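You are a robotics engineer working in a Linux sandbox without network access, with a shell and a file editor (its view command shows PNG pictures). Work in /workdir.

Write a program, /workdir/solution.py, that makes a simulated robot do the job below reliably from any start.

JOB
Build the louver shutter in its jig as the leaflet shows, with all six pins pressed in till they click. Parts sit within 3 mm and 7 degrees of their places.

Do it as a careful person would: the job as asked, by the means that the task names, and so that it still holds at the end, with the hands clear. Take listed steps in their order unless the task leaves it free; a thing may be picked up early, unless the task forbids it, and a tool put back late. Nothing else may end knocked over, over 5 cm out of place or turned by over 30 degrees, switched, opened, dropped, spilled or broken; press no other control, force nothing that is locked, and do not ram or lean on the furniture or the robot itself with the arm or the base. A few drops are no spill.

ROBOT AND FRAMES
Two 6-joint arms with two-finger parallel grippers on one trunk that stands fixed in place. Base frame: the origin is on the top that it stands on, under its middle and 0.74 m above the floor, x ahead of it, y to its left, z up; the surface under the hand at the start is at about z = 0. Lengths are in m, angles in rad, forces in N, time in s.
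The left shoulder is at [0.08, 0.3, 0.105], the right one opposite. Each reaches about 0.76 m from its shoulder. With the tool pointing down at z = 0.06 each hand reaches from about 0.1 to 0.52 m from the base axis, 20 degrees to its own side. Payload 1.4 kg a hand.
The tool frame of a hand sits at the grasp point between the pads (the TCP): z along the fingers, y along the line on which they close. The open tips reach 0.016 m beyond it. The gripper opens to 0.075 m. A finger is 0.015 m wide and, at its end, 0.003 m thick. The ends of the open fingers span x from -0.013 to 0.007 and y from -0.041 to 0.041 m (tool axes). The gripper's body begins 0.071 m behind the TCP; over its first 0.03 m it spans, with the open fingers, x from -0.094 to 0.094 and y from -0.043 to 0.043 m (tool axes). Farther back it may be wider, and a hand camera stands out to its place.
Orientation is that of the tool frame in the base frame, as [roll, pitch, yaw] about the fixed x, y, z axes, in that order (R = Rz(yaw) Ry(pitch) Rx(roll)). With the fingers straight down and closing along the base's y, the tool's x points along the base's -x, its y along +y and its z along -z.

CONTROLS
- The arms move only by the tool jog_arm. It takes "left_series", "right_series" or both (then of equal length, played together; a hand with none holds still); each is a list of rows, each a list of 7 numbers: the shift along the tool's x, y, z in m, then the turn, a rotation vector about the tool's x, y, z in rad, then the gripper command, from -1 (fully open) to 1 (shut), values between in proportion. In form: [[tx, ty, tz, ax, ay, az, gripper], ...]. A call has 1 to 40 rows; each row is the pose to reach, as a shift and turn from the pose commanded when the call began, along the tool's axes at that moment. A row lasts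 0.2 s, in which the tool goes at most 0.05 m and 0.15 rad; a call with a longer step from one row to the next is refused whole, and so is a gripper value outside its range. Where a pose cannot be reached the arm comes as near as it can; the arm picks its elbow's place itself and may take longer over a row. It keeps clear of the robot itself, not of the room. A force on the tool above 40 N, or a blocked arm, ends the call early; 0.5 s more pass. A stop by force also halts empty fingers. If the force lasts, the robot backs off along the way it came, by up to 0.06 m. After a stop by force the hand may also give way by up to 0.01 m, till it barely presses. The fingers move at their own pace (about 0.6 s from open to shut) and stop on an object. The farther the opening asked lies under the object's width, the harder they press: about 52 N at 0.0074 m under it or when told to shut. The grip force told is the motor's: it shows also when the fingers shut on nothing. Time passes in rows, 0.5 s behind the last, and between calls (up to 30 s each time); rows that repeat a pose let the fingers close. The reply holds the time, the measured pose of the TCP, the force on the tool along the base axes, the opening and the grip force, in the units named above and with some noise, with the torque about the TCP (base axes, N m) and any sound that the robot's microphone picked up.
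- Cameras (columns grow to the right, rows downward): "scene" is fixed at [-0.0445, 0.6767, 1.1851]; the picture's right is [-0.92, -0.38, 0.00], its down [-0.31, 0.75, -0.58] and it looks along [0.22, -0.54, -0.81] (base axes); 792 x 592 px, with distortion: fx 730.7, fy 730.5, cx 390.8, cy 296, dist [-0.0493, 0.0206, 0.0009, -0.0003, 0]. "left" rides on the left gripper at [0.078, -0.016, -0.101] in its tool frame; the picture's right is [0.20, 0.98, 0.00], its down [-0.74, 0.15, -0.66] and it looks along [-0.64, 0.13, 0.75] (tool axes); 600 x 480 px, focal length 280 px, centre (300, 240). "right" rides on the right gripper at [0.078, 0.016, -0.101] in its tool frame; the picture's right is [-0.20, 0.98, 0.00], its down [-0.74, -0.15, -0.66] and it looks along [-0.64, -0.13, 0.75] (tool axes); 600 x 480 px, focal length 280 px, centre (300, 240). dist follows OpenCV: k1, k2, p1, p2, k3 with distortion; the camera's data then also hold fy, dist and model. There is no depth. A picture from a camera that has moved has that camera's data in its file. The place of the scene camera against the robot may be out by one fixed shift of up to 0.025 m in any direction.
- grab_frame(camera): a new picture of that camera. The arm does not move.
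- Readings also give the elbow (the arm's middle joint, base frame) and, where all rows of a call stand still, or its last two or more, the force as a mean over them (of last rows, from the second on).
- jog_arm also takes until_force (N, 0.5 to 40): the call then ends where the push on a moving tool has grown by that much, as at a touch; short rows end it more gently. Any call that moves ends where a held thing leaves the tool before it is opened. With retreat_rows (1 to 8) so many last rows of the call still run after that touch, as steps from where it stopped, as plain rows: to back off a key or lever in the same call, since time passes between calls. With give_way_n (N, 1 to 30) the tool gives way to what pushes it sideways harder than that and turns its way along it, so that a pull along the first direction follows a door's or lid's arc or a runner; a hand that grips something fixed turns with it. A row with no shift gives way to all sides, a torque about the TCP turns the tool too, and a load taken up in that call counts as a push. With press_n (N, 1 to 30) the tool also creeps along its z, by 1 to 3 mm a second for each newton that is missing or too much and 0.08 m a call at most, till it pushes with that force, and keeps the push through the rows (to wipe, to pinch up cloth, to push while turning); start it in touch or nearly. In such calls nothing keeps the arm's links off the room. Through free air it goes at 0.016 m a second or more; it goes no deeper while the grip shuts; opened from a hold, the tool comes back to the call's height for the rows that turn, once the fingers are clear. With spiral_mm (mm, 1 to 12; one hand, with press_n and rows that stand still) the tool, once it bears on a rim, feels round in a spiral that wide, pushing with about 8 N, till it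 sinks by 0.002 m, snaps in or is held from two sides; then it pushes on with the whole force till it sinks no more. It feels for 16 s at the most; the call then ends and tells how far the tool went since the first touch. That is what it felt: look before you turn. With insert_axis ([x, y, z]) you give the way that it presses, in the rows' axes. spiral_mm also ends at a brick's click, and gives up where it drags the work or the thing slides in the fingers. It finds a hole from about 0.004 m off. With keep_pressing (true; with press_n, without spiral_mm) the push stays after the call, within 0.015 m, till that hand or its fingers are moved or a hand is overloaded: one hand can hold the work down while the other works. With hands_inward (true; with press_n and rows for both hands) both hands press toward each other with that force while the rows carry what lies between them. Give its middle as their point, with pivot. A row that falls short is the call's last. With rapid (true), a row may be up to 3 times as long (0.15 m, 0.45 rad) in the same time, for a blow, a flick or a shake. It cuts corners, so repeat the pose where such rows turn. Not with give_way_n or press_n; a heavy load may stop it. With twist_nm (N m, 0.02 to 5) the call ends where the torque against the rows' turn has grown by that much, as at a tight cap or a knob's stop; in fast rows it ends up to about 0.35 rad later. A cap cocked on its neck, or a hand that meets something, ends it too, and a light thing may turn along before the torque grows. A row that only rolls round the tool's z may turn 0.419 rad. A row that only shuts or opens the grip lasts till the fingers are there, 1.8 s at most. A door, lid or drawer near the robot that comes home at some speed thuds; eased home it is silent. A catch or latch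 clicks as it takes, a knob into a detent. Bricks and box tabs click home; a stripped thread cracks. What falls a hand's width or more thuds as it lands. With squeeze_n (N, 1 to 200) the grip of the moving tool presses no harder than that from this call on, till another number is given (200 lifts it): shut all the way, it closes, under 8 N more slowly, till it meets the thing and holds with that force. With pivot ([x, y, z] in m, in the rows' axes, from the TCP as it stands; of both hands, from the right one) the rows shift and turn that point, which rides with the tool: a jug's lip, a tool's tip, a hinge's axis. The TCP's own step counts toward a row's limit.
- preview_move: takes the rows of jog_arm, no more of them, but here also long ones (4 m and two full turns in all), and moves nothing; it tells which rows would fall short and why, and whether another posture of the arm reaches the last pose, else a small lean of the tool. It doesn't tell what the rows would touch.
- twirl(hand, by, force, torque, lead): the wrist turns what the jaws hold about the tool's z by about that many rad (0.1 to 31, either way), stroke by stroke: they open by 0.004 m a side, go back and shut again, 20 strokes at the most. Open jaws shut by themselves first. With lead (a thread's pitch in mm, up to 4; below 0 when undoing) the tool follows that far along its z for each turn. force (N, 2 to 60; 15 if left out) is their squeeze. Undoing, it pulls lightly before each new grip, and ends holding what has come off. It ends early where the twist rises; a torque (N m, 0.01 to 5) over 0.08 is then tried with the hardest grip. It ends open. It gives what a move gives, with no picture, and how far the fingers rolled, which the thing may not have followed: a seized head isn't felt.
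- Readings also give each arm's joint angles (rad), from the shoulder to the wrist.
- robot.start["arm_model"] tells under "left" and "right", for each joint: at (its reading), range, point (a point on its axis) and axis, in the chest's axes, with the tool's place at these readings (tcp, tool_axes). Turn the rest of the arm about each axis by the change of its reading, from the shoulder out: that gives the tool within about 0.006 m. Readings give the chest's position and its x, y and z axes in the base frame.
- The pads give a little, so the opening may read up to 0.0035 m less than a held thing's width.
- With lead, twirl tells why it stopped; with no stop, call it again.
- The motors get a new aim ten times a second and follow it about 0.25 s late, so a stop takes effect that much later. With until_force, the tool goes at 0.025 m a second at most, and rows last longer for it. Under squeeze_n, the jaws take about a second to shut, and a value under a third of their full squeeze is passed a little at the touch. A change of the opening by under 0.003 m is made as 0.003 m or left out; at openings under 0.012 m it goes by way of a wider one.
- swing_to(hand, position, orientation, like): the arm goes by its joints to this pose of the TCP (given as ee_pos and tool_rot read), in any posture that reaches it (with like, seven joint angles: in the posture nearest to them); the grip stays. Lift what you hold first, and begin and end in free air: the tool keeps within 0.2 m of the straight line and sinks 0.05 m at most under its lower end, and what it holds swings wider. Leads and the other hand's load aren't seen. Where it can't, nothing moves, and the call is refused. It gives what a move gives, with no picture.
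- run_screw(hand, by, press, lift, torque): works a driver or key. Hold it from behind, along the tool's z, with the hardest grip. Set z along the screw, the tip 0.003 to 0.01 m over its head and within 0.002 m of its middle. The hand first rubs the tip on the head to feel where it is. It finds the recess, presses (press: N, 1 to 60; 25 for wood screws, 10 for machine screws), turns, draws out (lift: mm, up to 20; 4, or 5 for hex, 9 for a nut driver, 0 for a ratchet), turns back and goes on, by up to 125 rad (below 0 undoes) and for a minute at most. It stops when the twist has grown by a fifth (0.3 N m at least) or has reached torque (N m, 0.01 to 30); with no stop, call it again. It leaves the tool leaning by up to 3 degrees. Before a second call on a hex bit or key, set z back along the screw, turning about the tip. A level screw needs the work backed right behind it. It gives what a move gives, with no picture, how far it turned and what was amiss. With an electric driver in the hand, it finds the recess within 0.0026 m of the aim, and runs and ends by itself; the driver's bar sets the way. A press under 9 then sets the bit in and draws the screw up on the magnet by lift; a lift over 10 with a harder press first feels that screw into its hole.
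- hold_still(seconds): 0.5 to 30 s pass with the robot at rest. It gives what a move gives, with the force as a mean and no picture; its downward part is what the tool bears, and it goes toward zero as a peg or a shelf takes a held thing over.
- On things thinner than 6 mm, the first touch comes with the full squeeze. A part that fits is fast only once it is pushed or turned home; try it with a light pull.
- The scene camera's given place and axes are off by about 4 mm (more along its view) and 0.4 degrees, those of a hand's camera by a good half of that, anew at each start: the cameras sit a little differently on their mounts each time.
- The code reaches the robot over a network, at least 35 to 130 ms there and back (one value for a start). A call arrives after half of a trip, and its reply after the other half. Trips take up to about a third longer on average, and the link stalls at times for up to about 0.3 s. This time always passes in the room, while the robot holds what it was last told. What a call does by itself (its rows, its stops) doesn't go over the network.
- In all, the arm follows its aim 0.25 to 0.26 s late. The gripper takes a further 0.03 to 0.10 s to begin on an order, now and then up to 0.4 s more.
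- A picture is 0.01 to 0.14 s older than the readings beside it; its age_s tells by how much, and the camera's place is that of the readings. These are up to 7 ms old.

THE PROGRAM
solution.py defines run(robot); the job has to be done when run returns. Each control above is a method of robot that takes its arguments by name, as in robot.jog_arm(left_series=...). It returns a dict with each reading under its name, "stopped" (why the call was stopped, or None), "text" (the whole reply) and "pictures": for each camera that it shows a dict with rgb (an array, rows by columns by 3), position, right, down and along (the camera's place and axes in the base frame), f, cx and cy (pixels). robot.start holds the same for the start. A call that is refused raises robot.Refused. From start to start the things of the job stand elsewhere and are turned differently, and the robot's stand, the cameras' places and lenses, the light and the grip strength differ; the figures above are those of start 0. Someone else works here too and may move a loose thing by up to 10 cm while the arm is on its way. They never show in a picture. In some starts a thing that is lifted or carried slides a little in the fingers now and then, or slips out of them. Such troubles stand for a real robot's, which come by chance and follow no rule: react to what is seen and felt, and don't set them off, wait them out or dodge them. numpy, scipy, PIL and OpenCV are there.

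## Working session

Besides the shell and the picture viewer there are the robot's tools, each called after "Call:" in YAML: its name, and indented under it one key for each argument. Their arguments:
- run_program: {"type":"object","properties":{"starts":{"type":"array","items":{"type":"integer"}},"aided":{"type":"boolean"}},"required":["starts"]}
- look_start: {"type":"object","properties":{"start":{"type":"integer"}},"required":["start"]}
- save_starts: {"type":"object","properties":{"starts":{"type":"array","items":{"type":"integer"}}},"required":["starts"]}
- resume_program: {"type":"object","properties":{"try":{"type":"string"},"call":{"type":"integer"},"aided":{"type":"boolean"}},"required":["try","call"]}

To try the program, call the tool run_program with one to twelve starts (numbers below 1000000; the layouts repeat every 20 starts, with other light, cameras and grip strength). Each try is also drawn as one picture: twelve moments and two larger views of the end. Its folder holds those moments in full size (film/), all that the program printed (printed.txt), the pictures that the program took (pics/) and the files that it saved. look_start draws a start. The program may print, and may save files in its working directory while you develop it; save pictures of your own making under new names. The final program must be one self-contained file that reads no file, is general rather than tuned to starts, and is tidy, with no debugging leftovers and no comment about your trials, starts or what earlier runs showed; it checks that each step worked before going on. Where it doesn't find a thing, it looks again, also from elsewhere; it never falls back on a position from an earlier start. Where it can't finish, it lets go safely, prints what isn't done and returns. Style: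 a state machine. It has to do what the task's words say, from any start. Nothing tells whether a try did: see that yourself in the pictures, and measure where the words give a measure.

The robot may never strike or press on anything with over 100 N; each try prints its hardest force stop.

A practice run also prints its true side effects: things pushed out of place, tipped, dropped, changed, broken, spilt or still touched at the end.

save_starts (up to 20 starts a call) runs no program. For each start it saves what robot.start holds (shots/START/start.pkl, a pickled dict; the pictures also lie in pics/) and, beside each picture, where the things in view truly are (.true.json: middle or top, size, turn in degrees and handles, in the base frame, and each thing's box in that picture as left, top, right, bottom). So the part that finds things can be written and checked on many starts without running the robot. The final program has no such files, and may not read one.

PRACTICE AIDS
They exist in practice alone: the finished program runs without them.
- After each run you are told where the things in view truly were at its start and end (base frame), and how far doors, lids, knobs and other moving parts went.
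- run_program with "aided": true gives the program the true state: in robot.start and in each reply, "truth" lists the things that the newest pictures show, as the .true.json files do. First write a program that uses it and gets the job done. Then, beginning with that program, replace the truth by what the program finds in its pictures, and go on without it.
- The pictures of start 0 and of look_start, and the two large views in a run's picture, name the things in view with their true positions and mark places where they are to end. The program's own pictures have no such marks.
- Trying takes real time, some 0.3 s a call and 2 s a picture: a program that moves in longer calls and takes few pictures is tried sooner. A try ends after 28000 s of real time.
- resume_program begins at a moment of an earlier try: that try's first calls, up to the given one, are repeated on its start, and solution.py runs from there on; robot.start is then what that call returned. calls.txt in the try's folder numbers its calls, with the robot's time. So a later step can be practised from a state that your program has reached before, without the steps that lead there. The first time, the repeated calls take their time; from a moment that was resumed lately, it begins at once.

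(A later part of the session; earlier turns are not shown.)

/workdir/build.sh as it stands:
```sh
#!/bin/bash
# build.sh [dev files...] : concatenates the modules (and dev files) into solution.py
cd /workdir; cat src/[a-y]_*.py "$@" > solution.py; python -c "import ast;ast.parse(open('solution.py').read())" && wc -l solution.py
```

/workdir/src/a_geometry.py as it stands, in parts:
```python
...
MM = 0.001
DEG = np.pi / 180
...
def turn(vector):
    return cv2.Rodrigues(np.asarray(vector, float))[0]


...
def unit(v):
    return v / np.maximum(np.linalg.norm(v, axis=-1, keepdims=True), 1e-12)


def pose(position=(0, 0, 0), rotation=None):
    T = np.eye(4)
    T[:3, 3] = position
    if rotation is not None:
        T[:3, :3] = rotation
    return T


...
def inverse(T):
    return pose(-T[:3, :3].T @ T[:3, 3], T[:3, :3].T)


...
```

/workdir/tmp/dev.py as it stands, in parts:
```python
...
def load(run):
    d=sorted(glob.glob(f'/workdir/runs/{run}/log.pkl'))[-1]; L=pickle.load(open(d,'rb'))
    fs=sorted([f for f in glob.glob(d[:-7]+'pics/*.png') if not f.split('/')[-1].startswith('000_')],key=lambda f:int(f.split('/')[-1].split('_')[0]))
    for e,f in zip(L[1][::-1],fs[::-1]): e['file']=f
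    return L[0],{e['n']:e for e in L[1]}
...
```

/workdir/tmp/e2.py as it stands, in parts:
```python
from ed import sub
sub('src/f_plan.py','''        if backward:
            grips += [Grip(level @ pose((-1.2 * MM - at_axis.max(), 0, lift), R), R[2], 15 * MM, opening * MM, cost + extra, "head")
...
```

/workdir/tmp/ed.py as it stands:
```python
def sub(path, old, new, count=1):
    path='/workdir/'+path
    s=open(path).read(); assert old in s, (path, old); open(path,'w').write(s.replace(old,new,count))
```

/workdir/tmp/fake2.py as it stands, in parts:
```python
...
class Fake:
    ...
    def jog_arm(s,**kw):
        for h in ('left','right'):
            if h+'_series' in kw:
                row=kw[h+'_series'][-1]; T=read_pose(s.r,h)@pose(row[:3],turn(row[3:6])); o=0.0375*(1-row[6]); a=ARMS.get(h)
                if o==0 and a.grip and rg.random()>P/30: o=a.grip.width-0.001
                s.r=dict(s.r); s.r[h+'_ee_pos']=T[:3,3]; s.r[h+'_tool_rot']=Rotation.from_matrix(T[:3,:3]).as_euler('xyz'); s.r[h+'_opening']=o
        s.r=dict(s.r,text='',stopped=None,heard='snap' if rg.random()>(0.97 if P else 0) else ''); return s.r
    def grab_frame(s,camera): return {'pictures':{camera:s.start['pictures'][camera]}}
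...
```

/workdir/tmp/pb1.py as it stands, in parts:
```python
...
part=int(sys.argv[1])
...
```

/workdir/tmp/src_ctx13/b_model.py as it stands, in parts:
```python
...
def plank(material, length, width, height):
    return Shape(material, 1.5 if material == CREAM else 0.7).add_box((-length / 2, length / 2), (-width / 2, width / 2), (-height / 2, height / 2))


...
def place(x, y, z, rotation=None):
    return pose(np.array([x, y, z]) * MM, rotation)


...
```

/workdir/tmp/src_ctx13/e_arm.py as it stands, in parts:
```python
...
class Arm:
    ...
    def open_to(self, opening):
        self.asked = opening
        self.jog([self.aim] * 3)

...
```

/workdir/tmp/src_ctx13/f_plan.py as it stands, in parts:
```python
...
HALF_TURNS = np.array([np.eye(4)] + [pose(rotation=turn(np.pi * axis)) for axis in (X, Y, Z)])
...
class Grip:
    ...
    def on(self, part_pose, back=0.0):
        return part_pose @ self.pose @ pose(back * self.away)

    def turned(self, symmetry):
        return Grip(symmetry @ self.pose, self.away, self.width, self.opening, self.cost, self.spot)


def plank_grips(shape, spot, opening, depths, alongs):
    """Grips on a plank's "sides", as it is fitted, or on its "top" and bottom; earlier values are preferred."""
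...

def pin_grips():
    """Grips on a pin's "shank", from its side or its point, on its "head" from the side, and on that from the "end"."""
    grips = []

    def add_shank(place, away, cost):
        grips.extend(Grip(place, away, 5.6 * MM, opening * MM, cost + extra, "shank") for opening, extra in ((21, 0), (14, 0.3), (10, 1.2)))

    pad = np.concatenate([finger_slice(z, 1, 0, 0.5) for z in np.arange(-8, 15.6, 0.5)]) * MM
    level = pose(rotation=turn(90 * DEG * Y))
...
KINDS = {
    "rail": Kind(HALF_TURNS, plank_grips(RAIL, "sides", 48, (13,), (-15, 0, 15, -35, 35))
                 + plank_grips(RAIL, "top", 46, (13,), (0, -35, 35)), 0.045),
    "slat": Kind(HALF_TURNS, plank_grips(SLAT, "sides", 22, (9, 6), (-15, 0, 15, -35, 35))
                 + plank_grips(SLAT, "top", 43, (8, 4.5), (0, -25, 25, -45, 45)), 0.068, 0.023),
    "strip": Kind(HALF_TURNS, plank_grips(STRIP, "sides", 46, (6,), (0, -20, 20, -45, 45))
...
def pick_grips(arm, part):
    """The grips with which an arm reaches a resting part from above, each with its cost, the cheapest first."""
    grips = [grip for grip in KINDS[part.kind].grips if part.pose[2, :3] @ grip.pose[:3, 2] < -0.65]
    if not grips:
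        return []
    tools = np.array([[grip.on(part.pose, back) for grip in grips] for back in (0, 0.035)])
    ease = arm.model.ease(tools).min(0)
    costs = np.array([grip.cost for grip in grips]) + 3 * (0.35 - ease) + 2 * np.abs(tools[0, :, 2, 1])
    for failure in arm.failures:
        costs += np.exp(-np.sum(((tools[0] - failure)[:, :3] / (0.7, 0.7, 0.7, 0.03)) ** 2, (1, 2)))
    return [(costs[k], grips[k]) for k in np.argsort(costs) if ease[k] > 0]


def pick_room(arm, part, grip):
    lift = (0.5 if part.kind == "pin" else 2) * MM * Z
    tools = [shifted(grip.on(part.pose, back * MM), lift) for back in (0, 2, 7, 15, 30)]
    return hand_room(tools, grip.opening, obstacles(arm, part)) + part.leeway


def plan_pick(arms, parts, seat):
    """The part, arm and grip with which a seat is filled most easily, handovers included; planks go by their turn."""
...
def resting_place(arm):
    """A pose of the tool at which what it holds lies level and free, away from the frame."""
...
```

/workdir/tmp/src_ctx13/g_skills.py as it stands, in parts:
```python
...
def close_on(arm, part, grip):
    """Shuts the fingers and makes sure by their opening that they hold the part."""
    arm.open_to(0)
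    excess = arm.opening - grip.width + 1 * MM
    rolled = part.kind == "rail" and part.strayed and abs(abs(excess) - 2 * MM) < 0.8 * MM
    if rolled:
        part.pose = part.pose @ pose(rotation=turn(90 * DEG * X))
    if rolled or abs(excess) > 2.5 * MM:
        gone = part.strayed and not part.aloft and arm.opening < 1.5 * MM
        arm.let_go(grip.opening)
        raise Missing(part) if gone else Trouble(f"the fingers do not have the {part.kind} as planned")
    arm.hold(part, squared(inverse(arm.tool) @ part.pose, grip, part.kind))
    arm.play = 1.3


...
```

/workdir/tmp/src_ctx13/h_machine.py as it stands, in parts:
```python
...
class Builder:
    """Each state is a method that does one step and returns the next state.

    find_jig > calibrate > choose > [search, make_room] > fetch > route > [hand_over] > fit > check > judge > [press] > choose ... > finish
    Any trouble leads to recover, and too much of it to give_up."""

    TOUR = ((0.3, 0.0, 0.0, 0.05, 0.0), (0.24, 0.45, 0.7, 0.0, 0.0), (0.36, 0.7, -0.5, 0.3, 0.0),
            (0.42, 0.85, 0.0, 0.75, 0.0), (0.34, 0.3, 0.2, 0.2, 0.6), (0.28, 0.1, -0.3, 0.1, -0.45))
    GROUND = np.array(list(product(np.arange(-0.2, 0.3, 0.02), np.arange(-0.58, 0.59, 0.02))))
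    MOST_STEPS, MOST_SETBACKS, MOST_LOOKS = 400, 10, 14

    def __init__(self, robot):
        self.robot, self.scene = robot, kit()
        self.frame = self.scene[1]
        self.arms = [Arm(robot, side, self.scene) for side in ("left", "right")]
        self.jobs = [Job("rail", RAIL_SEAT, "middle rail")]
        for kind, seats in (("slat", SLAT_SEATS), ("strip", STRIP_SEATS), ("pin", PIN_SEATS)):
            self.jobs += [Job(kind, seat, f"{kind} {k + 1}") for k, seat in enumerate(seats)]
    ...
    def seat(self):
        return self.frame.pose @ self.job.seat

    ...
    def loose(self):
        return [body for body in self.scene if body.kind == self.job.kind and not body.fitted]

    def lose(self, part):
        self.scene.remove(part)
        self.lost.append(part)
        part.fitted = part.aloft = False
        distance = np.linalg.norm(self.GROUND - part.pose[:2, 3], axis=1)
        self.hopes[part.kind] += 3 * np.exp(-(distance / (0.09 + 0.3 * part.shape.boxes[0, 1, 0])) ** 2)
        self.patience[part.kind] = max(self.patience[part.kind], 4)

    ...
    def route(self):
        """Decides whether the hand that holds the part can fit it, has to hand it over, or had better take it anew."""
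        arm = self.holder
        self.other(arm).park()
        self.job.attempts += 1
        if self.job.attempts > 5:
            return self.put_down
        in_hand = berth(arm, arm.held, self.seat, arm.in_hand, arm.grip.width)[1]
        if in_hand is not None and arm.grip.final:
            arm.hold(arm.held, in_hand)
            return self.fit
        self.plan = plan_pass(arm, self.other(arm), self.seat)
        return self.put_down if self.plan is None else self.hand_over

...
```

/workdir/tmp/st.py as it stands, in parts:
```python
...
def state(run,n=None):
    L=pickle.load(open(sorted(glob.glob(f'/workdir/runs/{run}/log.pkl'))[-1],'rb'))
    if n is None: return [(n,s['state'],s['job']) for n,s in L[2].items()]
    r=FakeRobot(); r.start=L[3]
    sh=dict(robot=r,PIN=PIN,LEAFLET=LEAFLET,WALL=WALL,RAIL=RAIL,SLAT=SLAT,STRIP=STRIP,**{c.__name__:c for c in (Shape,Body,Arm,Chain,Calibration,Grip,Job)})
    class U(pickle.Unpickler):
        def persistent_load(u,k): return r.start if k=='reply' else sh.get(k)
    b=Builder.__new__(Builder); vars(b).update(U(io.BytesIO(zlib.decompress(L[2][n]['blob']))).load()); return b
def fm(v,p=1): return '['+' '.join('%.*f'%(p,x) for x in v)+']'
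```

```bash
cd /workdir; cp solution.py tmp/solution_031.py; ls runs/031_start76/pics | tail -8; ls runs/031_start76/pics | wc -l; sed -n 255,300p runs/031_start76/calls.txt | tr '\n' ';'; ls runs/031_start68/pics | tail -6; cat tmp/mont.py
```

```text
528_right.json
528_right.png
534_right.json
534_right.png
536_right.json
536_right.png
541_right.json
541_right.png
294
255 688.5 s jog_arm;256 694.1 s jog_arm;257 694.4 s grab_frame;258 700.0 s jog_arm;259 701.4 s jog_arm;260 703.3 s jog_arm;261 705.5 s jog_arm;262 705.8 s grab_frame;263 709.9 s jog_arm;264 710.2 s grab_frame;265 715.2 s jog_arm;266 716.6 s jog_arm;267 718.7 s jog_arm;268 718.9 s grab_frame;269 722.0 s jog_arm;270 723.4 s hold_still;271 724.5 s jog_arm;272 725.5 s jog_arm;273 730.5 s jog_arm;274 730.7 s grab_frame;275 734.8 s jog_arm;276 735.1 s grab_frame;277 738.1 s jog_arm;278 739.2 s jog_arm;279 745.5 s jog_arm;280 745.7 s grab_frame;281 749.8 s jog_arm;282 756.9 s jog_arm;283 759.3 s jog_arm;284 760.7 s jog_arm;285 761.0 s grab_frame;286 765.7 s jog_arm;287 766.0 s grab_frame;288 770.1 s jog_arm;289 777.1 s jog_arm;290 779.4 s jog_arm;291 780.8 s jog_arm;292 781.0 s grab_frame;293 785.5 s jog_arm;294 785.8 s grab_frame;295 789.9 s jog_arm;296 797.1 s jog_arm;297 799.6 s jog_arm;298 801.0 s jog_arm;299 801.2 s grab_frame;300 805.7 s jog_arm;693_left.json
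693_left.png
701_left.json
701_left.png
705_left.json
705_left.png
import pickle, numpy as np, cv2, json
for g in range(0,20,6):
    ims=[]
    for i in range(g,min(g+6,20)):
        s=pickle.load(open(f'shots/{i}/start.pkl','rb'))
        im=s['pictures']['scene']['rgb'][:,:,::-1].copy()
        im=cv2.resize(im,(660,494))
        cv2.putText(im,str(i),(10,30),0,1,(0,0,255),2)
        ims.append(im)
    while len(ims)<6: ims.append(np.zeros_like(ims[0]))
    cv2.imwrite(f'tmp/mont{g}.png',np.vstack([np.hstack(ims[:3]),np.hstack(ims[3:])]))
for i in range(20):
    s=pickle.load(open(f'shots/{i}/start.pkl','rb'))
    p=s['pictures']['scene']
    print(i,p['rgb'].shape,p['position'],p['f'],s['left_ee_pos'],s['right_ee_pos'],s['chest position'], s['pictures']['left']['f'], s['pictures']['left']['rgb'].shape, s['pictures']['left'].get('dist'))
    seen={}
    for c in ('scene','left','right'):
        for t in json.load(open(f'shots/{i}/pics/000_{c}.true.json'))['things']:
            seen[(t['name'],tuple(t['centre']))]=t
    for (n,c),t in sorted(seen.items()):
        if n!='louver slat': print('    ',n,c,t['yaw'],t['tilt'],t['size'])
    print('    slats',sorted([(c[0],c[1],t['yaw']) for (n,c),t in seen.items() if n=='louver slat']), [t['size'] for (n,c),t in seen.items() if n=='louver slat'][:1])
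```

View /workdir/runs/031_start76/film.png

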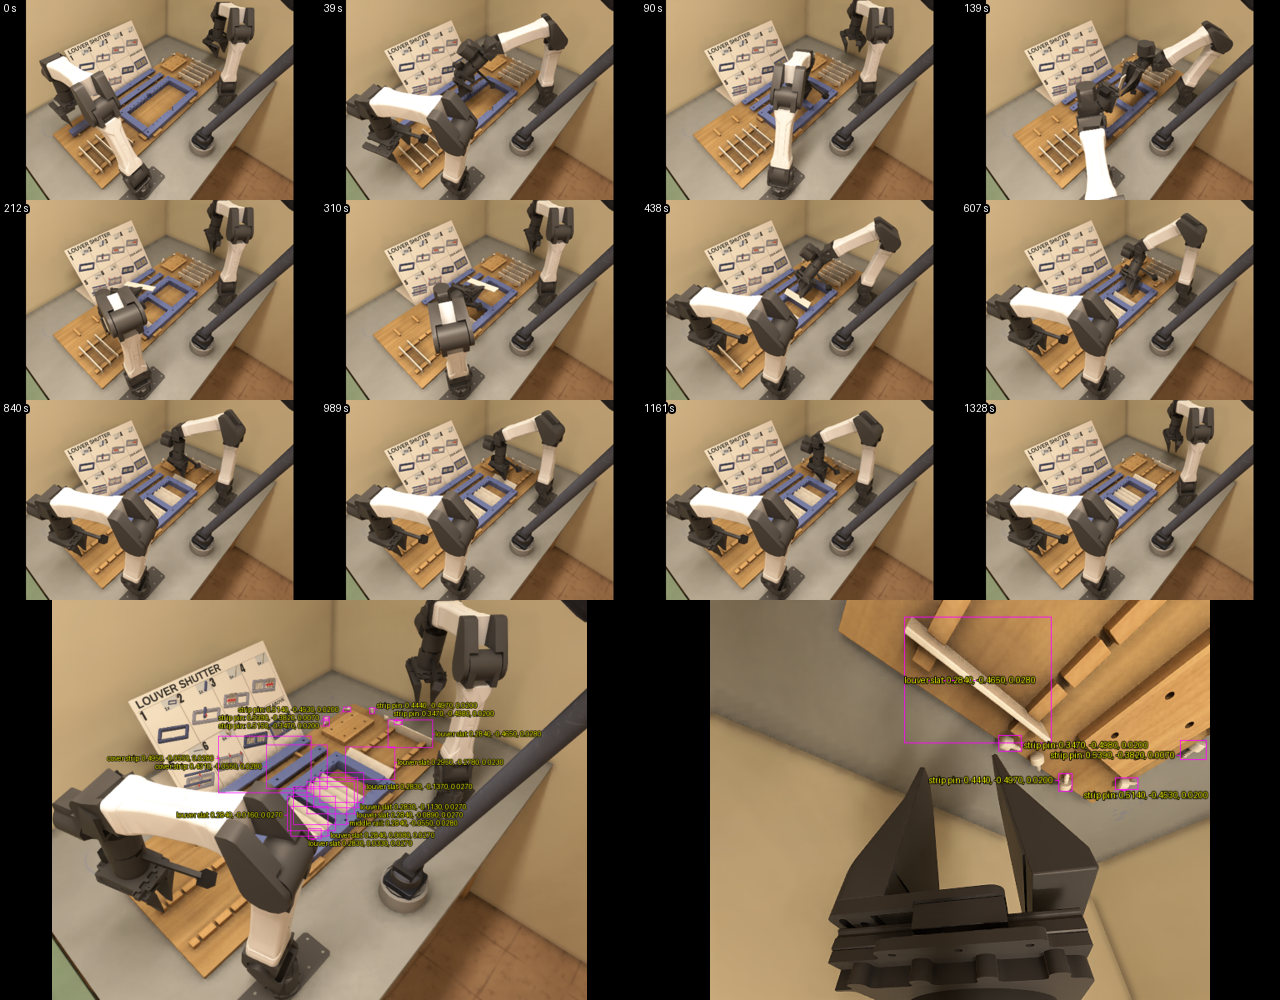

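```bash
cd /workdir/tmp; rm -f a.png b.png; python - <<'E'
import cv2,glob,numpy as np
ims=[]
for n in [68,69,70,71,72,73,74,75,77,78,79]:
    f=sorted(glob.glob(f'../runs/031_start{n}/film/*.png'))[-1]; im=cv2.imread(f)
    b=im.astype(int); m=(b[...,0]-b[...,2]>22)&(b[...,0]>80); m[:, int(im.shape[1]*0.74):]=0
    m=cv2.morphologyEx(np.uint8(m),cv2.MORPH_OPEN,np.ones((4,4))); k,l,s,c=cv2.connectedComponentsWithStats(m); j=1+s[1:,4].argmax(); x,y=c[j].astype(int)
    x=np.clip(x,160,im.shape[1]-160); y=np.clip(y,110,im.shape[0]-110)
    cr=cv2.resize(im[y-110:y+110,x-160:x+160],(500,344),interpolation=cv2.INTER_CUBIC); cv2.putText(cr,str(n),(5,25),0,0.9,(0,255,255),2); ims.append(cr)
ims.append(np.zeros_like(ims[0]))
cv2.imwrite('a.png',np.vstack([np.hstack(ims[i:i+4]) for i in (0,4,8)]))
P=sorted(glob.glob('../runs/031_start76/pics/*.png')); print([p.split('/')[-1][:-4] for p in P[90:112]])
E
ls ../runs/031_start68/pics/*.png | sed 's/.*\///;s/.png//' | tail -n +108 | tr '\n' ' '; sed -n 345,440p ../runs/031_start68/calls.txt | sed 's/ s jog_arm/j/;s/ s grab_frame/G/' | tr '\n' ';'
```

```text
['331_right', '333_right', '338_right', '340_right', '346_right', '348_right', '353_right', '355_right', '361_right', '365_right', '367_right', '371_right', '376_right', '379_right', '384_right', '386_right', '391_right', '393_right', '399_right', '401_right', '406_right', '410_right']
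403_left 405_left 410_left 414_left 417_right 425_left 430_left 434_left 436_left 439_left 443_left 446_right 448_right 451_right 454_left 460_right 465_right 470_right 472_right 474_left 476_left 484_left 486_right 491_right 500_right 504_right 514_right 520_right 524_right 526_right 528_left 530_left 538_left 541_left 555_right 560_right 564_right 567_right 569_left 572_left 580_left 582_left 593_right 599_right 603_right 605_right 607_left 610_left 618_left 620_left 631_right 636_right 640_right 642_right 644_left 647_left 655_left 661_left 676_right 681_right 685_right 688_right 690_left 693_left 701_left 705_left 345 911.2j;346 914.2j;347 917.2j;348 917.4G;349 921.6j;350 923.0j;351 925.0j;352 925.2G;353 928.5j;354 928.8G;355 932.8j;356 935.8j;357 938.8j;358 939.0G;359 945.5j;360 946.9j;361 948.7j;362 949.0G;363 955.4j;364 962.2j;365 962.4G;366 966.7j;367 969.9j;368 971.5j;369 972.5j;370 973.5j;371 980.4j;372 986.3j;373 986.5G;374 990.8j;375 993.8j;376 996.8j;377 997.0G;378 1000.9j;379 1002.3j;380 1004.3j;381 1004.5G;382 1007.8j;383 1008.0G;384 1012.1j;385 1015.1j;386 1015.3G;387 1022.1j;388 1023.5j;389 1025.3j;390 1025.5G;391 1031.6j;392 1033.4j;393 1033.6G;394 1040.3j;395 1040.5G;396 1047.4j;397 1047.6G;398 1058.1j;399 1064.6j;400 1064.8G;401 1069.1j;402 1070.5j;403 1071.5j;404 1078.7j;405 1082.1j;406 1082.4G;407 1089.8j;408 1092.8j;409 1095.8j;410 1098.8j;411 1099.0G;412 1106.3j;413 1107.6j;414 1109.6j;415 1109.9G;416 1115.1j;417 1115.3G;418 1120.1j;419 1120.3G;420 1124.8j;421 1125.0G;422 1129.1j;423 1130.5j;424 1131.8j;425 1134.0j;426 1134.8j;427 1138.8j;428 1144.1j;429 1144.3G;430 1150.3j;431 1150.5G;432 1155.0j;433 1158.2j;434 1161.4j;435 1164.4j;436 1164.6G;437 1168.7j;438 1170.0j;439 1171.4j;440 1173.6j;
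```

View /workdir/tmp/a.png

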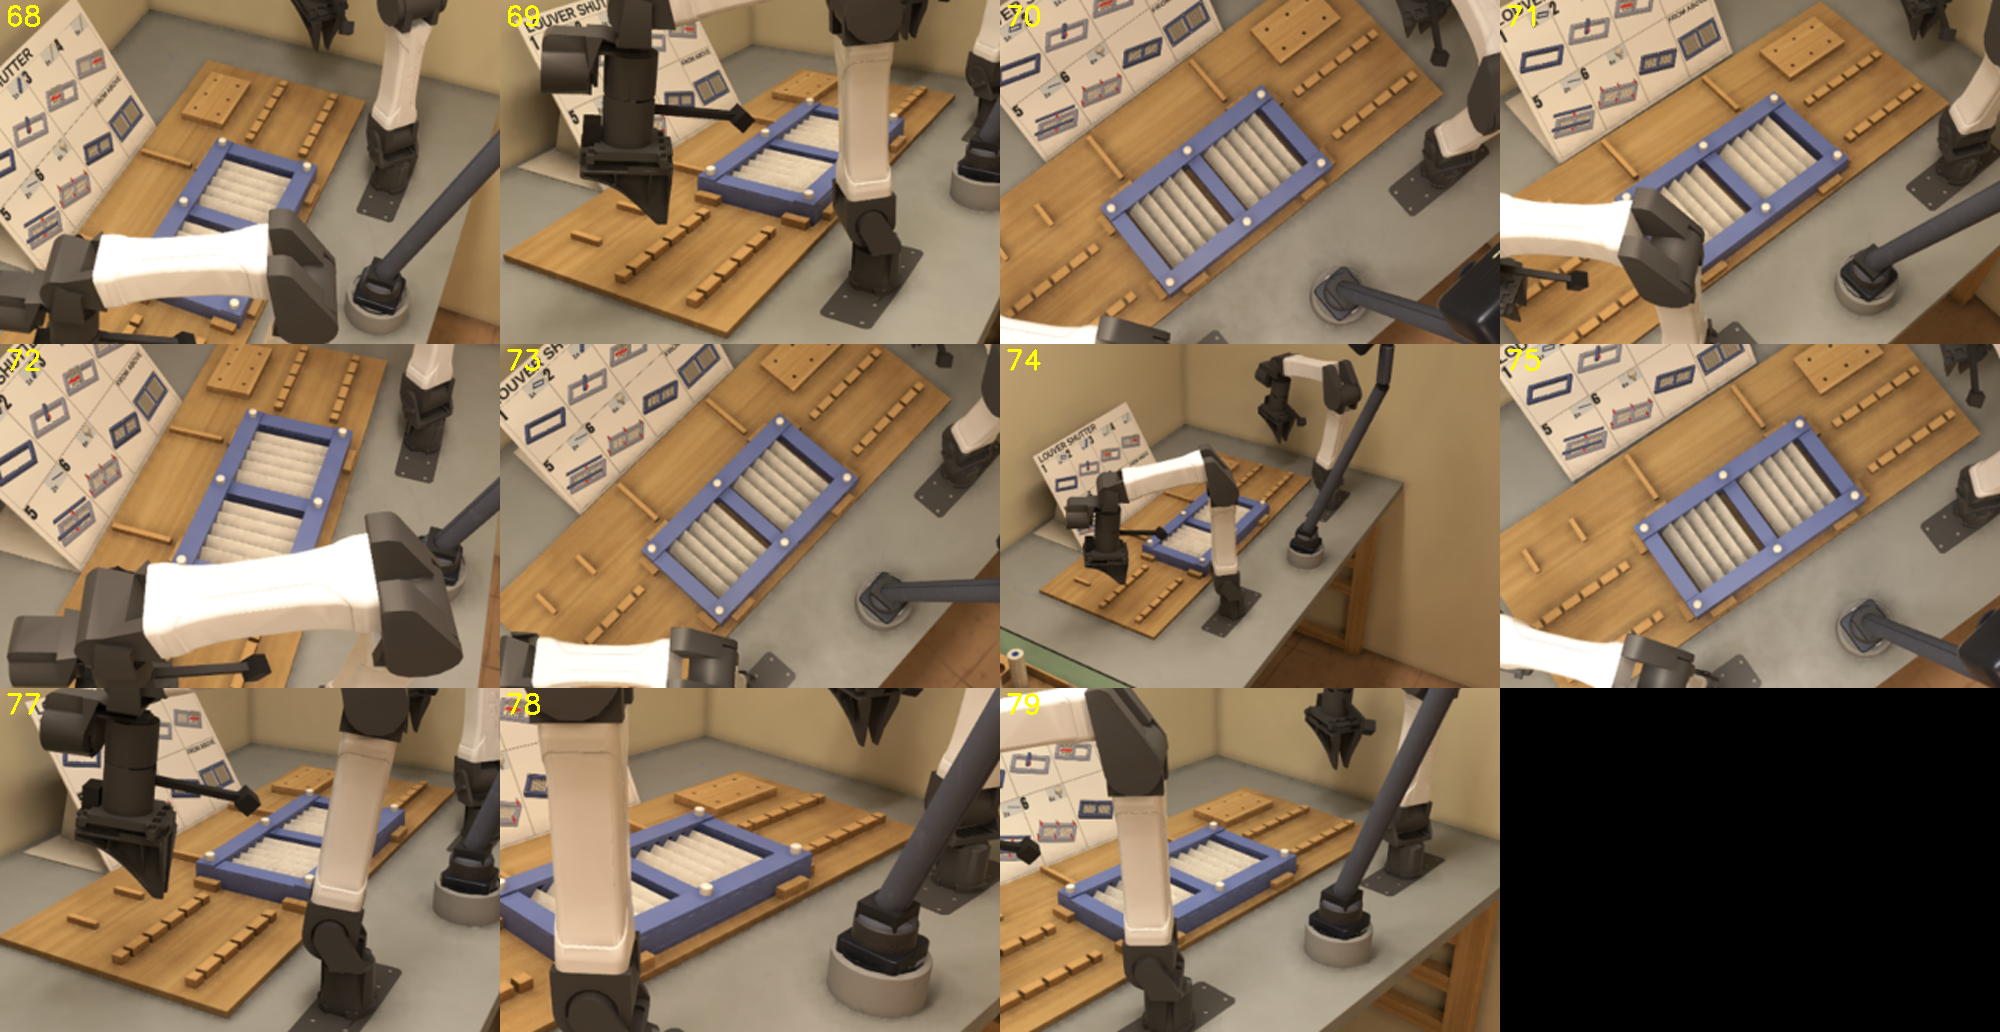

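```bash
cd /workdir/tmp; rm -f a.png b.png; sed -n 440,560p ../runs/031_start68/calls.txt | sed 's/ s jog_arm/j/;s/ s grab_frame/G/' | tr '\n' ';'; echo; ls ../runs/031_start76/pics/*.png | sed 's/.*\///;s/.png//' | sed -n 70,95p | tr '\n' ' '; cat ../runs/031_start76/pics/$(ls ../runs/031_start76/pics | grep json | tail -1) | head -c 600; python - <<'E'
import cv2,glob,numpy as np
P=sorted(glob.glob('../runs/031_start76/pics/*.png'))
def lab(p,s=1.0):
    im=cv2.imread(p); im=cv2.resize(im,None,fx=s,fy=s); cv2.putText(im,p.split('start')[1][:2]+' '+p.split('/')[-1][:-4],(5,22),0,0.7,(0,255,255),2); return im
ims=[lab(p) for p in P[-40:][:6]]
cv2.imwrite('b.png',np.vstack([np.hstack(ims[:3]),np.hstack(ims[3:])]))
P=sorted(glob.glob('../runs/031_start68/pics/*.png'))[-56:-32]
ims=[lab(p,0.55) for p in P]
cv2.imwrite('a.png',np.vstack([np.hstack(ims[i:i+6]) for i in range(0,24,6)]))
E
```

```text
440 1173.6j;441 1174.4j;442 1179.6j;443 1185.2j;444 1185.4G;445 1189.1j;446 1192.1j;447 1195.1j;448 1195.3G;449 1198.5j;450 1202.7j;451 1206.3j;452 1210.1j;453 1213.9j;454 1214.7j;455 1216.5j;456 1218.3j;457 1222.0j;458 1222.5G;459 1229.3j;460 1232.5j;461 1235.5j;462 1238.5j;463 1238.8G;464 1245.3j;465 1246.7j;466 1248.7j;467 1249.0G;468 1254.2j;469 1254.4G;470 1261.0j;471 1261.2G;472 1265.7j;473 1265.9G;474 1270.0j;475 1271.3j;476 1272.7j;477 1274.9j;478 1275.7j;479 1279.7j;480 1284.2j;481 1284.4G;482 1288.3j;483 1291.3j;484 1291.6G;485 1296.2j;486 1299.8j;487 1303.4j;488 1307.2j;489 1311.4j;490 1315.8j;491 1320.4j;492 1321.2j;493 1323.0j;494 1324.8j;495 1331.1j;496 1336.9j;497 1337.2G;498 1343.8j;499 1346.8j;500 1349.8j;501 1352.8j;502 1353.0G;503 1360.6j;504 1362.0j;505 1364.0j;506 1364.2G;507 1372.7j;508 1372.9G;509 1380.4j;510 1380.6G;511 1385.1j;512 1388.1j;513 1388.4G;514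 1392.4j;515 1393.8j;516 1395.2j;517 1397.4j;518 1398.2j;519 1403.6j;520 1408.6j;521 1408.9G;522 1412.8j;523 1413.0G;524 1417.6j;525 1421.2j;526 1425.0j;527 1428.8j;528 1432.8j;529 1433.6j;530 1435.4j;531 1437.2j;532 1441.0j;533 1443.4j;534 1443.6G;535 1449.2j;536 1452.2j;537 1455.2j;538 1458.2j;539 1458.4G;540 1464.5j;541 1465.9j;542 1467.9j;543 1468.1G;544 1474.3j;545 1474.5G;546 1479.5j;547 1479.8G;548 1484.3j;549 1487.3j;550 1487.5G;551 1491.5j;552 1492.9j;553 1494.3j;554 1496.5j;555 1497.3j;556 1502.1j;557 1505.2j;558 1505.4G;559 1509.1j;560 1509.3G;
256_right 258_right 261_right 267_right 269_right 273_right 275_right 277_right 281_right 286_right 288_right 292_right 294_right 298_right 301_right 306_right 308_right 313_right 319_right 321_right 325_right 331_right 333_right 338_right 340_right 346_right {"position": [0.2201, -0.251, 0.1799], "right": [0.1778, 0.9841, -0.0048], "down": [0.7598, -0.1341, 0.6363], "along": [0.6254, -0.1169, -0.7714], "f": 279.8, "cx": 300.0, "cy": 240.0, "age_s": 0.039}
```

View /workdir/tmp/b.png

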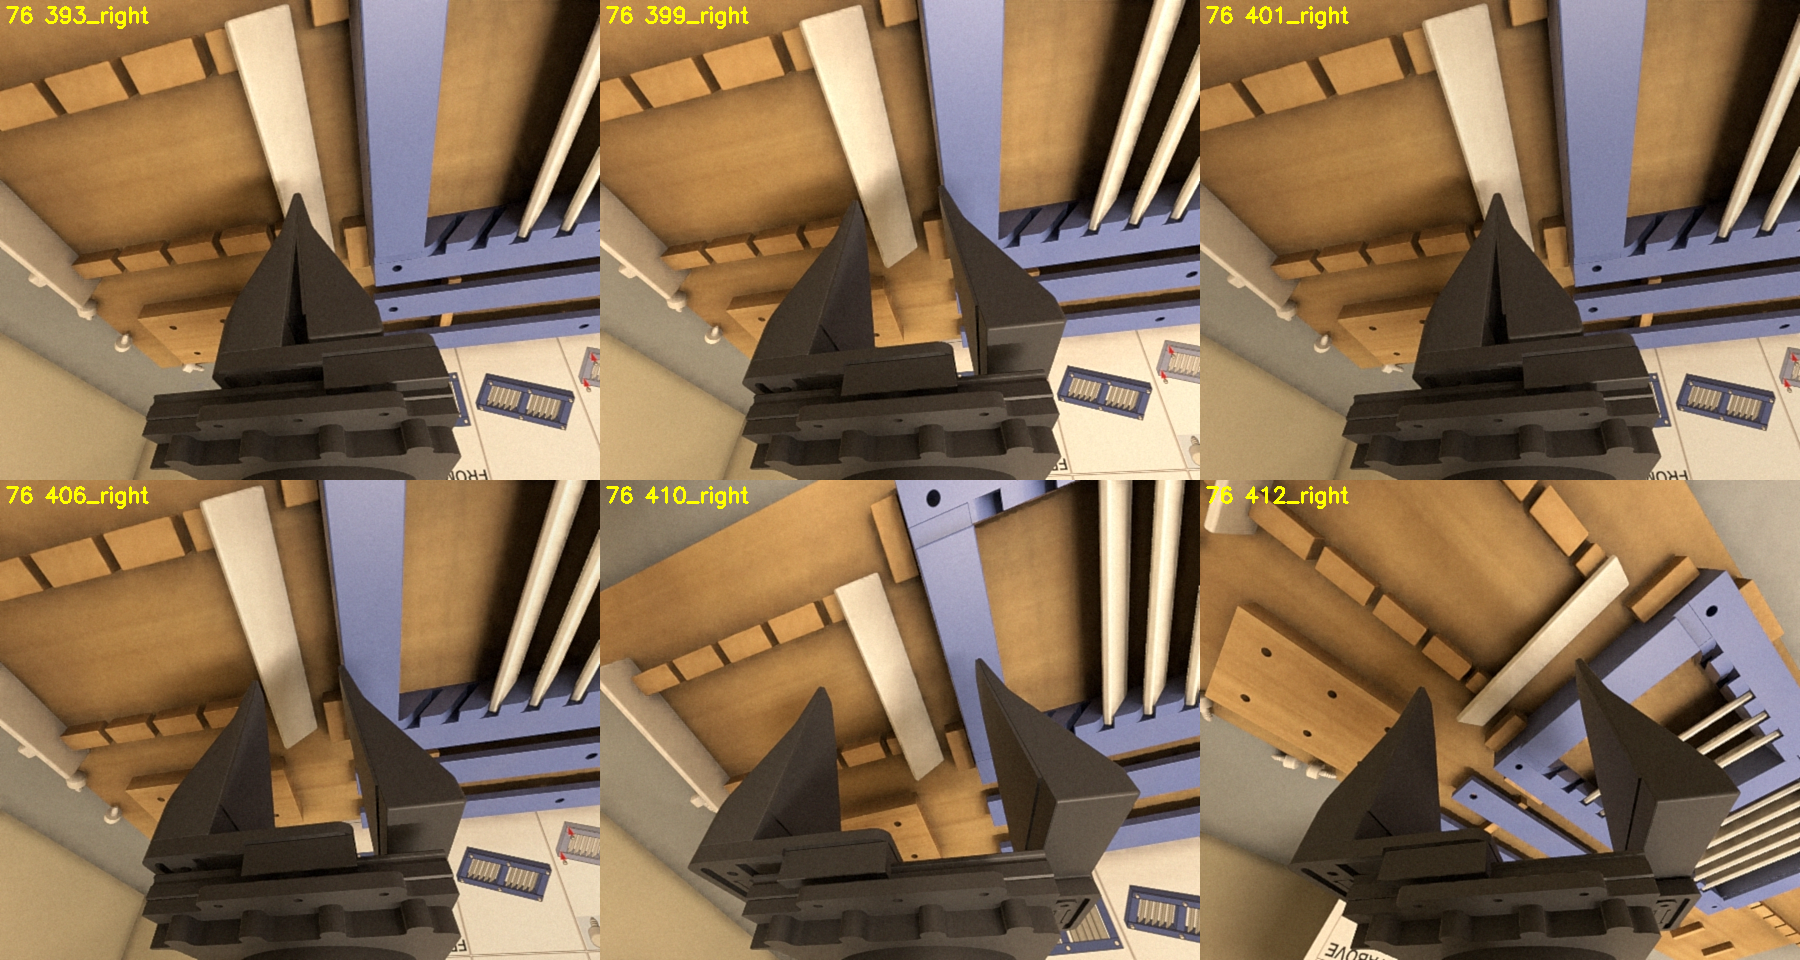

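View /workdir/tmp/a.png

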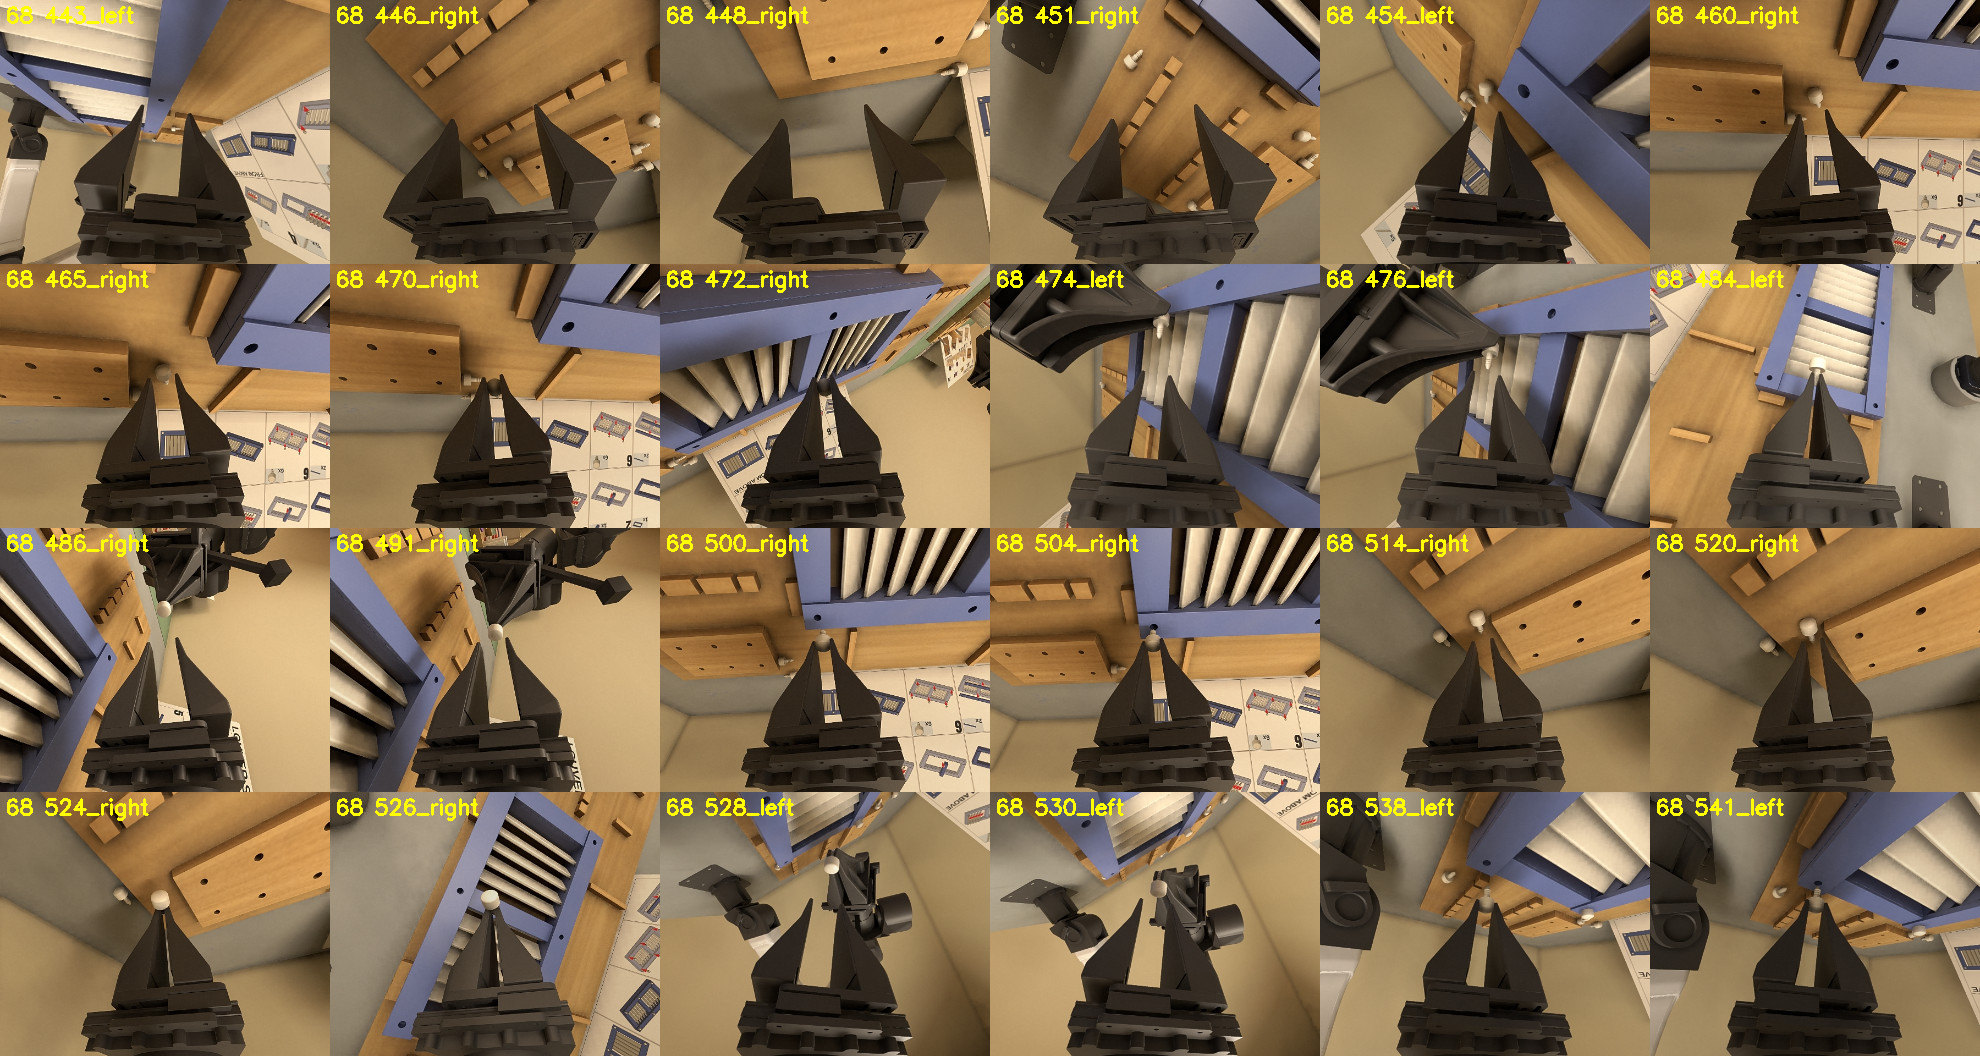

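```bash
cd /workdir; cp -r src tmp/src_run031; cd tmp; export OMP_NUM_THREADS=1; python - <<'E'
from ed import sub
sub('src/f_plan.py','''def pin_grips():''','''def leaning_grips(part):
    """Grips from straight above on the "edges" of a leaning plank, good only for laying it down elsewhere."""
    length = part.pose[:3, 0]
    across = unit(np.cross(Z, length))
    level = inverse(part.pose) @ pose(part.pose[:3, 3], np.c_[length, across, np.cross(length, across)])
    bounds = 2 * part.shape.boxes[0, 1] @ np.abs(level[:3, :3]) / MM
    grips = plank_grips(plank(part.shape.material, *bounds), "edges", bounds[1] + 11, bounds[2] - (0.8, 2.2), (0, -25, 25))
    return [grip.turned(level @ symmetry) for grip in grips for symmetry in HALF_TURNS[::3]]


def pin_grips():''')
sub('src/f_plan.py','''    grips = [grip for grip in KINDS[part.kind].grips if part.pose[2, :3] @ grip.pose[:3, 2] < -0.65]
''','''    grips = [grip for grip in KINDS[part.kind].grips if part.pose[2, :3] @ grip.pose[:3, 2] < -0.65]
    if part.kind != "pin" and part.strayed and part.leeway > 0 and np.abs(part.pose[2, 1:3]).min() > 0.15:
        grips += leaning_grips(part)
''')
sub('src/g_skills.py','''    arm.open_to(0)
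    excess =''','''    arm.open_to(0)
    if grip.spot == "edges":                                # a leaning plank may stand up between the pads
        grip.width = max(arm.opening + 1 * MM, 5 * MM)
    excess =''')
sub('src/h_machine.py','''        if self.job.attempts > 5:
''','''        if self.job.attempts > 5 or arm.grip.spot == "edges":
''')
sub('src/h_machine.py','MOST_STEPS, MOST_SETBACKS, MOST_LOOKS = 400, 10, 14','MOST_STEPS, MOST_SETBACKS, MOST_LOOKS = 400, 14, 14')
E
cd ..; ./build.sh; cd tmp; cat > lean.py <<'E'
from st import *
import time
b=state('028_start60',297); part=[p for p in b.loose() if p.strayed][0]
for y,roll in ((-223,-55),(-223,55),(223,-55)):
    part.pose=place(11,y,23,turn(roll*DEG*X)); part.leeway=0; t=time.time()
    print(y,roll,part.pose[:3,2].round(2),plan_pick(b.arms,[part],b.seat)); part.leeway=0.4*MM
    p=plan_pick(b.arms,[part],b.seat)
    if p:
        _,arm,g=p; T=g.on(part.pose); print('  ',arm.side,g.spot,g.width,g.opening,g.cost,fm(T[:3,3]/MM),fm(T[:3,2],2),fm(T[:3,0],2),pick_room(arm,part,g),time.time()-t)
        arm.grip=g; arm.held=part; arm.in_hand=inverse(g.pose); R=resting_place(arm); print('   rest',fm((R@arm.in_hand)[:3,3]/MM),fm(R[:3,0],2)); arm.held=None
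E
python lean.py; python - <<'E'
import glob,re
for n in [68,69,70,71,72,73,74,75,77,78,79]:
    L=[l.split() for l in open(f'/workdir/runs/031_start{n}/calls.txt') if l[0].isdigit()]
    t=[float(l[1]) for l in L]; k=[l[3] for l in L]; d=[0]+[b-a for a,b in zip(t,t[1:])]; out=[]
    for i in range(330,len(L)-2):
        if all(x=='jog_arm' for x in k[i-4:i+3]) and d[i]<1.25 and 1.2<d[i+1]<2.1 and 1.5<d[i+2]<2.2 and min(d[i-3:i])>2.8: out.append((i+1,'looked' if i+3<len(L) and k[i+3]=='grab_frame' else 'click'))
    print(n,out)
E
```

```text
2246 solution.py
-223 -55 [0.   0.82 0.57] None
   right edges 0.028261595554713977 0.03926159555471398 0.0 [11.0 -223.0 28.4] [0.00 0.00 -1.00] [-1.00 0.00 0.00] 0.003261685125836306 2.6934142112731934
   rest [12.0 -292.1 36.2] [-0.97 0.26 -0.00]
-223 55 [ 0.   -0.82  0.57] None
   right edges 0.028261595554713977 0.03926159555471398 0.0 [11.0 -223.0 28.4] [0.00 -0.00 -1.00] [-1.00 0.00 0.00] 0.003261685125836306 3.36081600189209
   rest [8.9 -255.1 36.2] [-1.00 0.06 -0.00]
223 -55 [0.   0.82 0.57] None
   left edges 0.028261595554713977 0.03926159555471398 0.0 [11.0 223.0 28.4] [0.00 0.00 -1.00] [-1.00 0.00 0.00] 0.003261685125836306 3.5308690071105957
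   rest [15.5 342.0 36.2] [-1.00 0.10 -0.00]
68 [(454, 'click'), (492, 'click'), (529, 'click'), (565, 'click'), (609, 'click'), (648, 'click')]
69 [(402, 'click'), (439, 'click'), (475, 'click'), (512, 'click'), (563, 'click'), (612, 'click')]
70 [(402, 'click'), (439, 'click'), (475, 'click'), (510, 'click'), (546, 'click'), (607, 'click')]
71 [(388, 'click'), (423, 'click'), (459, 'click'), (504, 'click'), (552, 'click'), (584, 'click')]
72 [(408, 'click'), (446, 'click'), (481, 'click'), (518, 'click'), (590, 'click')]
73 [(421, 'click'), (459, 'click'), (497, 'click'), (531, 'click'), (627, 'click')]
74 [(385, 'click'), (425, 'click'), (466, 'click'), (498, 'click'), (555, 'click'), (603, 'click')]
75 [(409, 'click'), (447, 'click'), (483, 'click'), (516, 'click'), (621, 'click')]
77 [(395, 'click'), (440, 'click'), (479, 'click'), (514, 'click'), (565, 'click'), (612, 'click')]
78 [(391, 'click'), (427, 'click'), (464, 'click'), (497, 'click'), (533, 'click'), (583, 'click')]
79 [(399, 'click'), (432, 'click'), (465, 'click'), (502, 'click'), (538, 'click'), (590, 'click')]
```

Call:
save_starts:
  starts: [76]

```text
shots/76: start.pkl, pics/000_scene.true.json, pics/000_right.true.json, pics/000_left.true.json
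```

```bash
cd /workdir; export OMP_NUM_THREADS=1; python - <<'E'
import pickle,base64,zlib,numpy as np
s=pickle.load(open('shots/76/start.pkl','rb'))
keep={k:s[k] for k in ('arm_model','chest position','chest axes')}
open('dev/t_lean.py','w').write('''import base64, zlib
KEEP = pickle.loads(zlib.decompress(base64.b64decode('%s')))
run0 = run
def run(robot):
    r = robot.jog_arm(right_series=[[0, 0, -0.015 * k, 0, 0, 0, -1] for k in (1, 2, 3, 3, 3, 3)], left_series=[[0, 0, 0, 0, 0, 0, -1]] * 6)
    r = robot.swing_to(hand='left', position=[0.33, 0.28, 0.14], orientation=[np.pi, 0, np.pi])
    r = robot.hold_still(seconds=1)
    s = dict(r, **KEEP)
    s['pictures'] = {c: robot.grab_frame(camera=c)['pictures'][c] for c in ('left', 'right')}
    class P:
        start, Refused = s, robot.Refused
        def __getattr__(p, k): return getattr(robot, k)
    run0(P())
def tweak(b):
    planks = [x for x in b.scene if x.kind in ('rail', 'slat')]
    for j, x in zip(b.jobs[:9], planks):
        j.done, j.part, x.pose, x.fitted = True, x, j.seat.copy(), True
    x = planks[9]; x.pose = place(0, -240, 60); b.lose(x)
    for j in b.jobs[10:]: j.done = True
    b.scene.remove(planks[10]); b.scene.append(planks[10])
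'''%base64.b64encode(zlib.compress(pickle.dumps(keep))).decode())
E
./build.sh dev/rec.py dev/t_lean.py; for n in 72 73 75; do sed -n 535,600p runs/031_start$n/calls.txt | awk '{d=$2-p; p=$2; printf "%s:%.1f%s ", $1, d, ($4=="grab_frame"?"G":"")}' | cut -c1-700; echo; done
```

```text
2367 solution.py
535:1558.3 536:0.3G 537:3.9 538:1.4 539:1.4 540:2.3 541:0.9 542:6.3 543:5.9 544:0.3G 545:3.9 546:3.1 547:0.3G 548:4.6 549:3.7 550:3.6 551:3.9 552:4.0 553:4.5 554:0.8 555:2.3 556:1.8 557:5.0 558:2.7 559:0.3G 560:7.5 561:3.0 562:3.1 563:3.0 564:0.4G 565:6.8 566:1.7 567:2.0 568:0.3G 569:6.4 570:0.3G 571:4.9 572:0.3G 573:4.5 574:0.3G 575:4.1 576:1.4 577:1.5 578:2.2 579:0.9 580:4.3 581:2.0 582:0.3G 583:3.7 584:0.3G 585:4.7 586:3.8 587:3.8 588:3.9 589:4.1 590:0.8 591:1.5 592:1.9 593:4.7 

535:1503.5G 536:8.7 537:3.2 538:2.9 539:0.2G 540:7.2 541:1.4 542:1.9 543:0.2G 544:9.4 545:0.2G 546:3.9 547:0.3G 548:4.5 549:2.9 550:3.0 551:0.2G 552:4.0 553:1.4 554:1.1 555:2.2 556:0.7 557:4.8 558:4.9 559:0.2G 560:4.7 561:0.2G 562:4.3 563:2.9 564:3.0 565:0.2G 566:3.8 567:1.4 568:1.4 569:2.2 570:0.8 571:5.2 572:4.4 573:0.2G 574:3.9 575:3.0 576:2.9 577:3.0 578:0.2G 579:4.4 580:3.4 581:3.8 582:3.7 583:4.1 584:0.8 585:1.1 586:1.8 587:9.2 588:3.2 589:0.2G 590:4.0 591:7.0 592:2.3 593:2.0 594:0.2G 595:6.7 596:0.2G 597:5.4 598:3.0 599:2.9 600:0.2G 

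535:1461.0G 536:4.0 537:1.3 538:1.4 539:2.2 540:0.8 541:4.2 542:9.3 543:3.8 544:0.2G 545:5.8 546:0.2G 547:4.5 548:0.2G 549:4.0 550:1.4 551:1.4 552:2.1 553:0.8 554:4.8 555:5.5 556:0.2G 557:3.9 558:2.9 559:0.3G 560:4.6 561:3.4 562:3.7 563:3.8 564:4.0 565:4.4 566:0.7 567:2.3 568:1.7 569:7.6 570:0.2G 571:4.1 572:7.0 573:2.3 574:2.0 575:0.2G 576:7.6 577:0.5G 578:6.0 579:0.2G 580:6.2 581:1.4 582:2.0 583:0.2G 584:5.3 585:0.2G 586:5.1 587:0.3G 588:4.4 589:3.0 590:0.2G 591:4.0 592:1.4 593:1.4 594:2.2 595:0.7 596:7.8 597:5.8 598:0.2G 599:4.9 600:0.2G 
```

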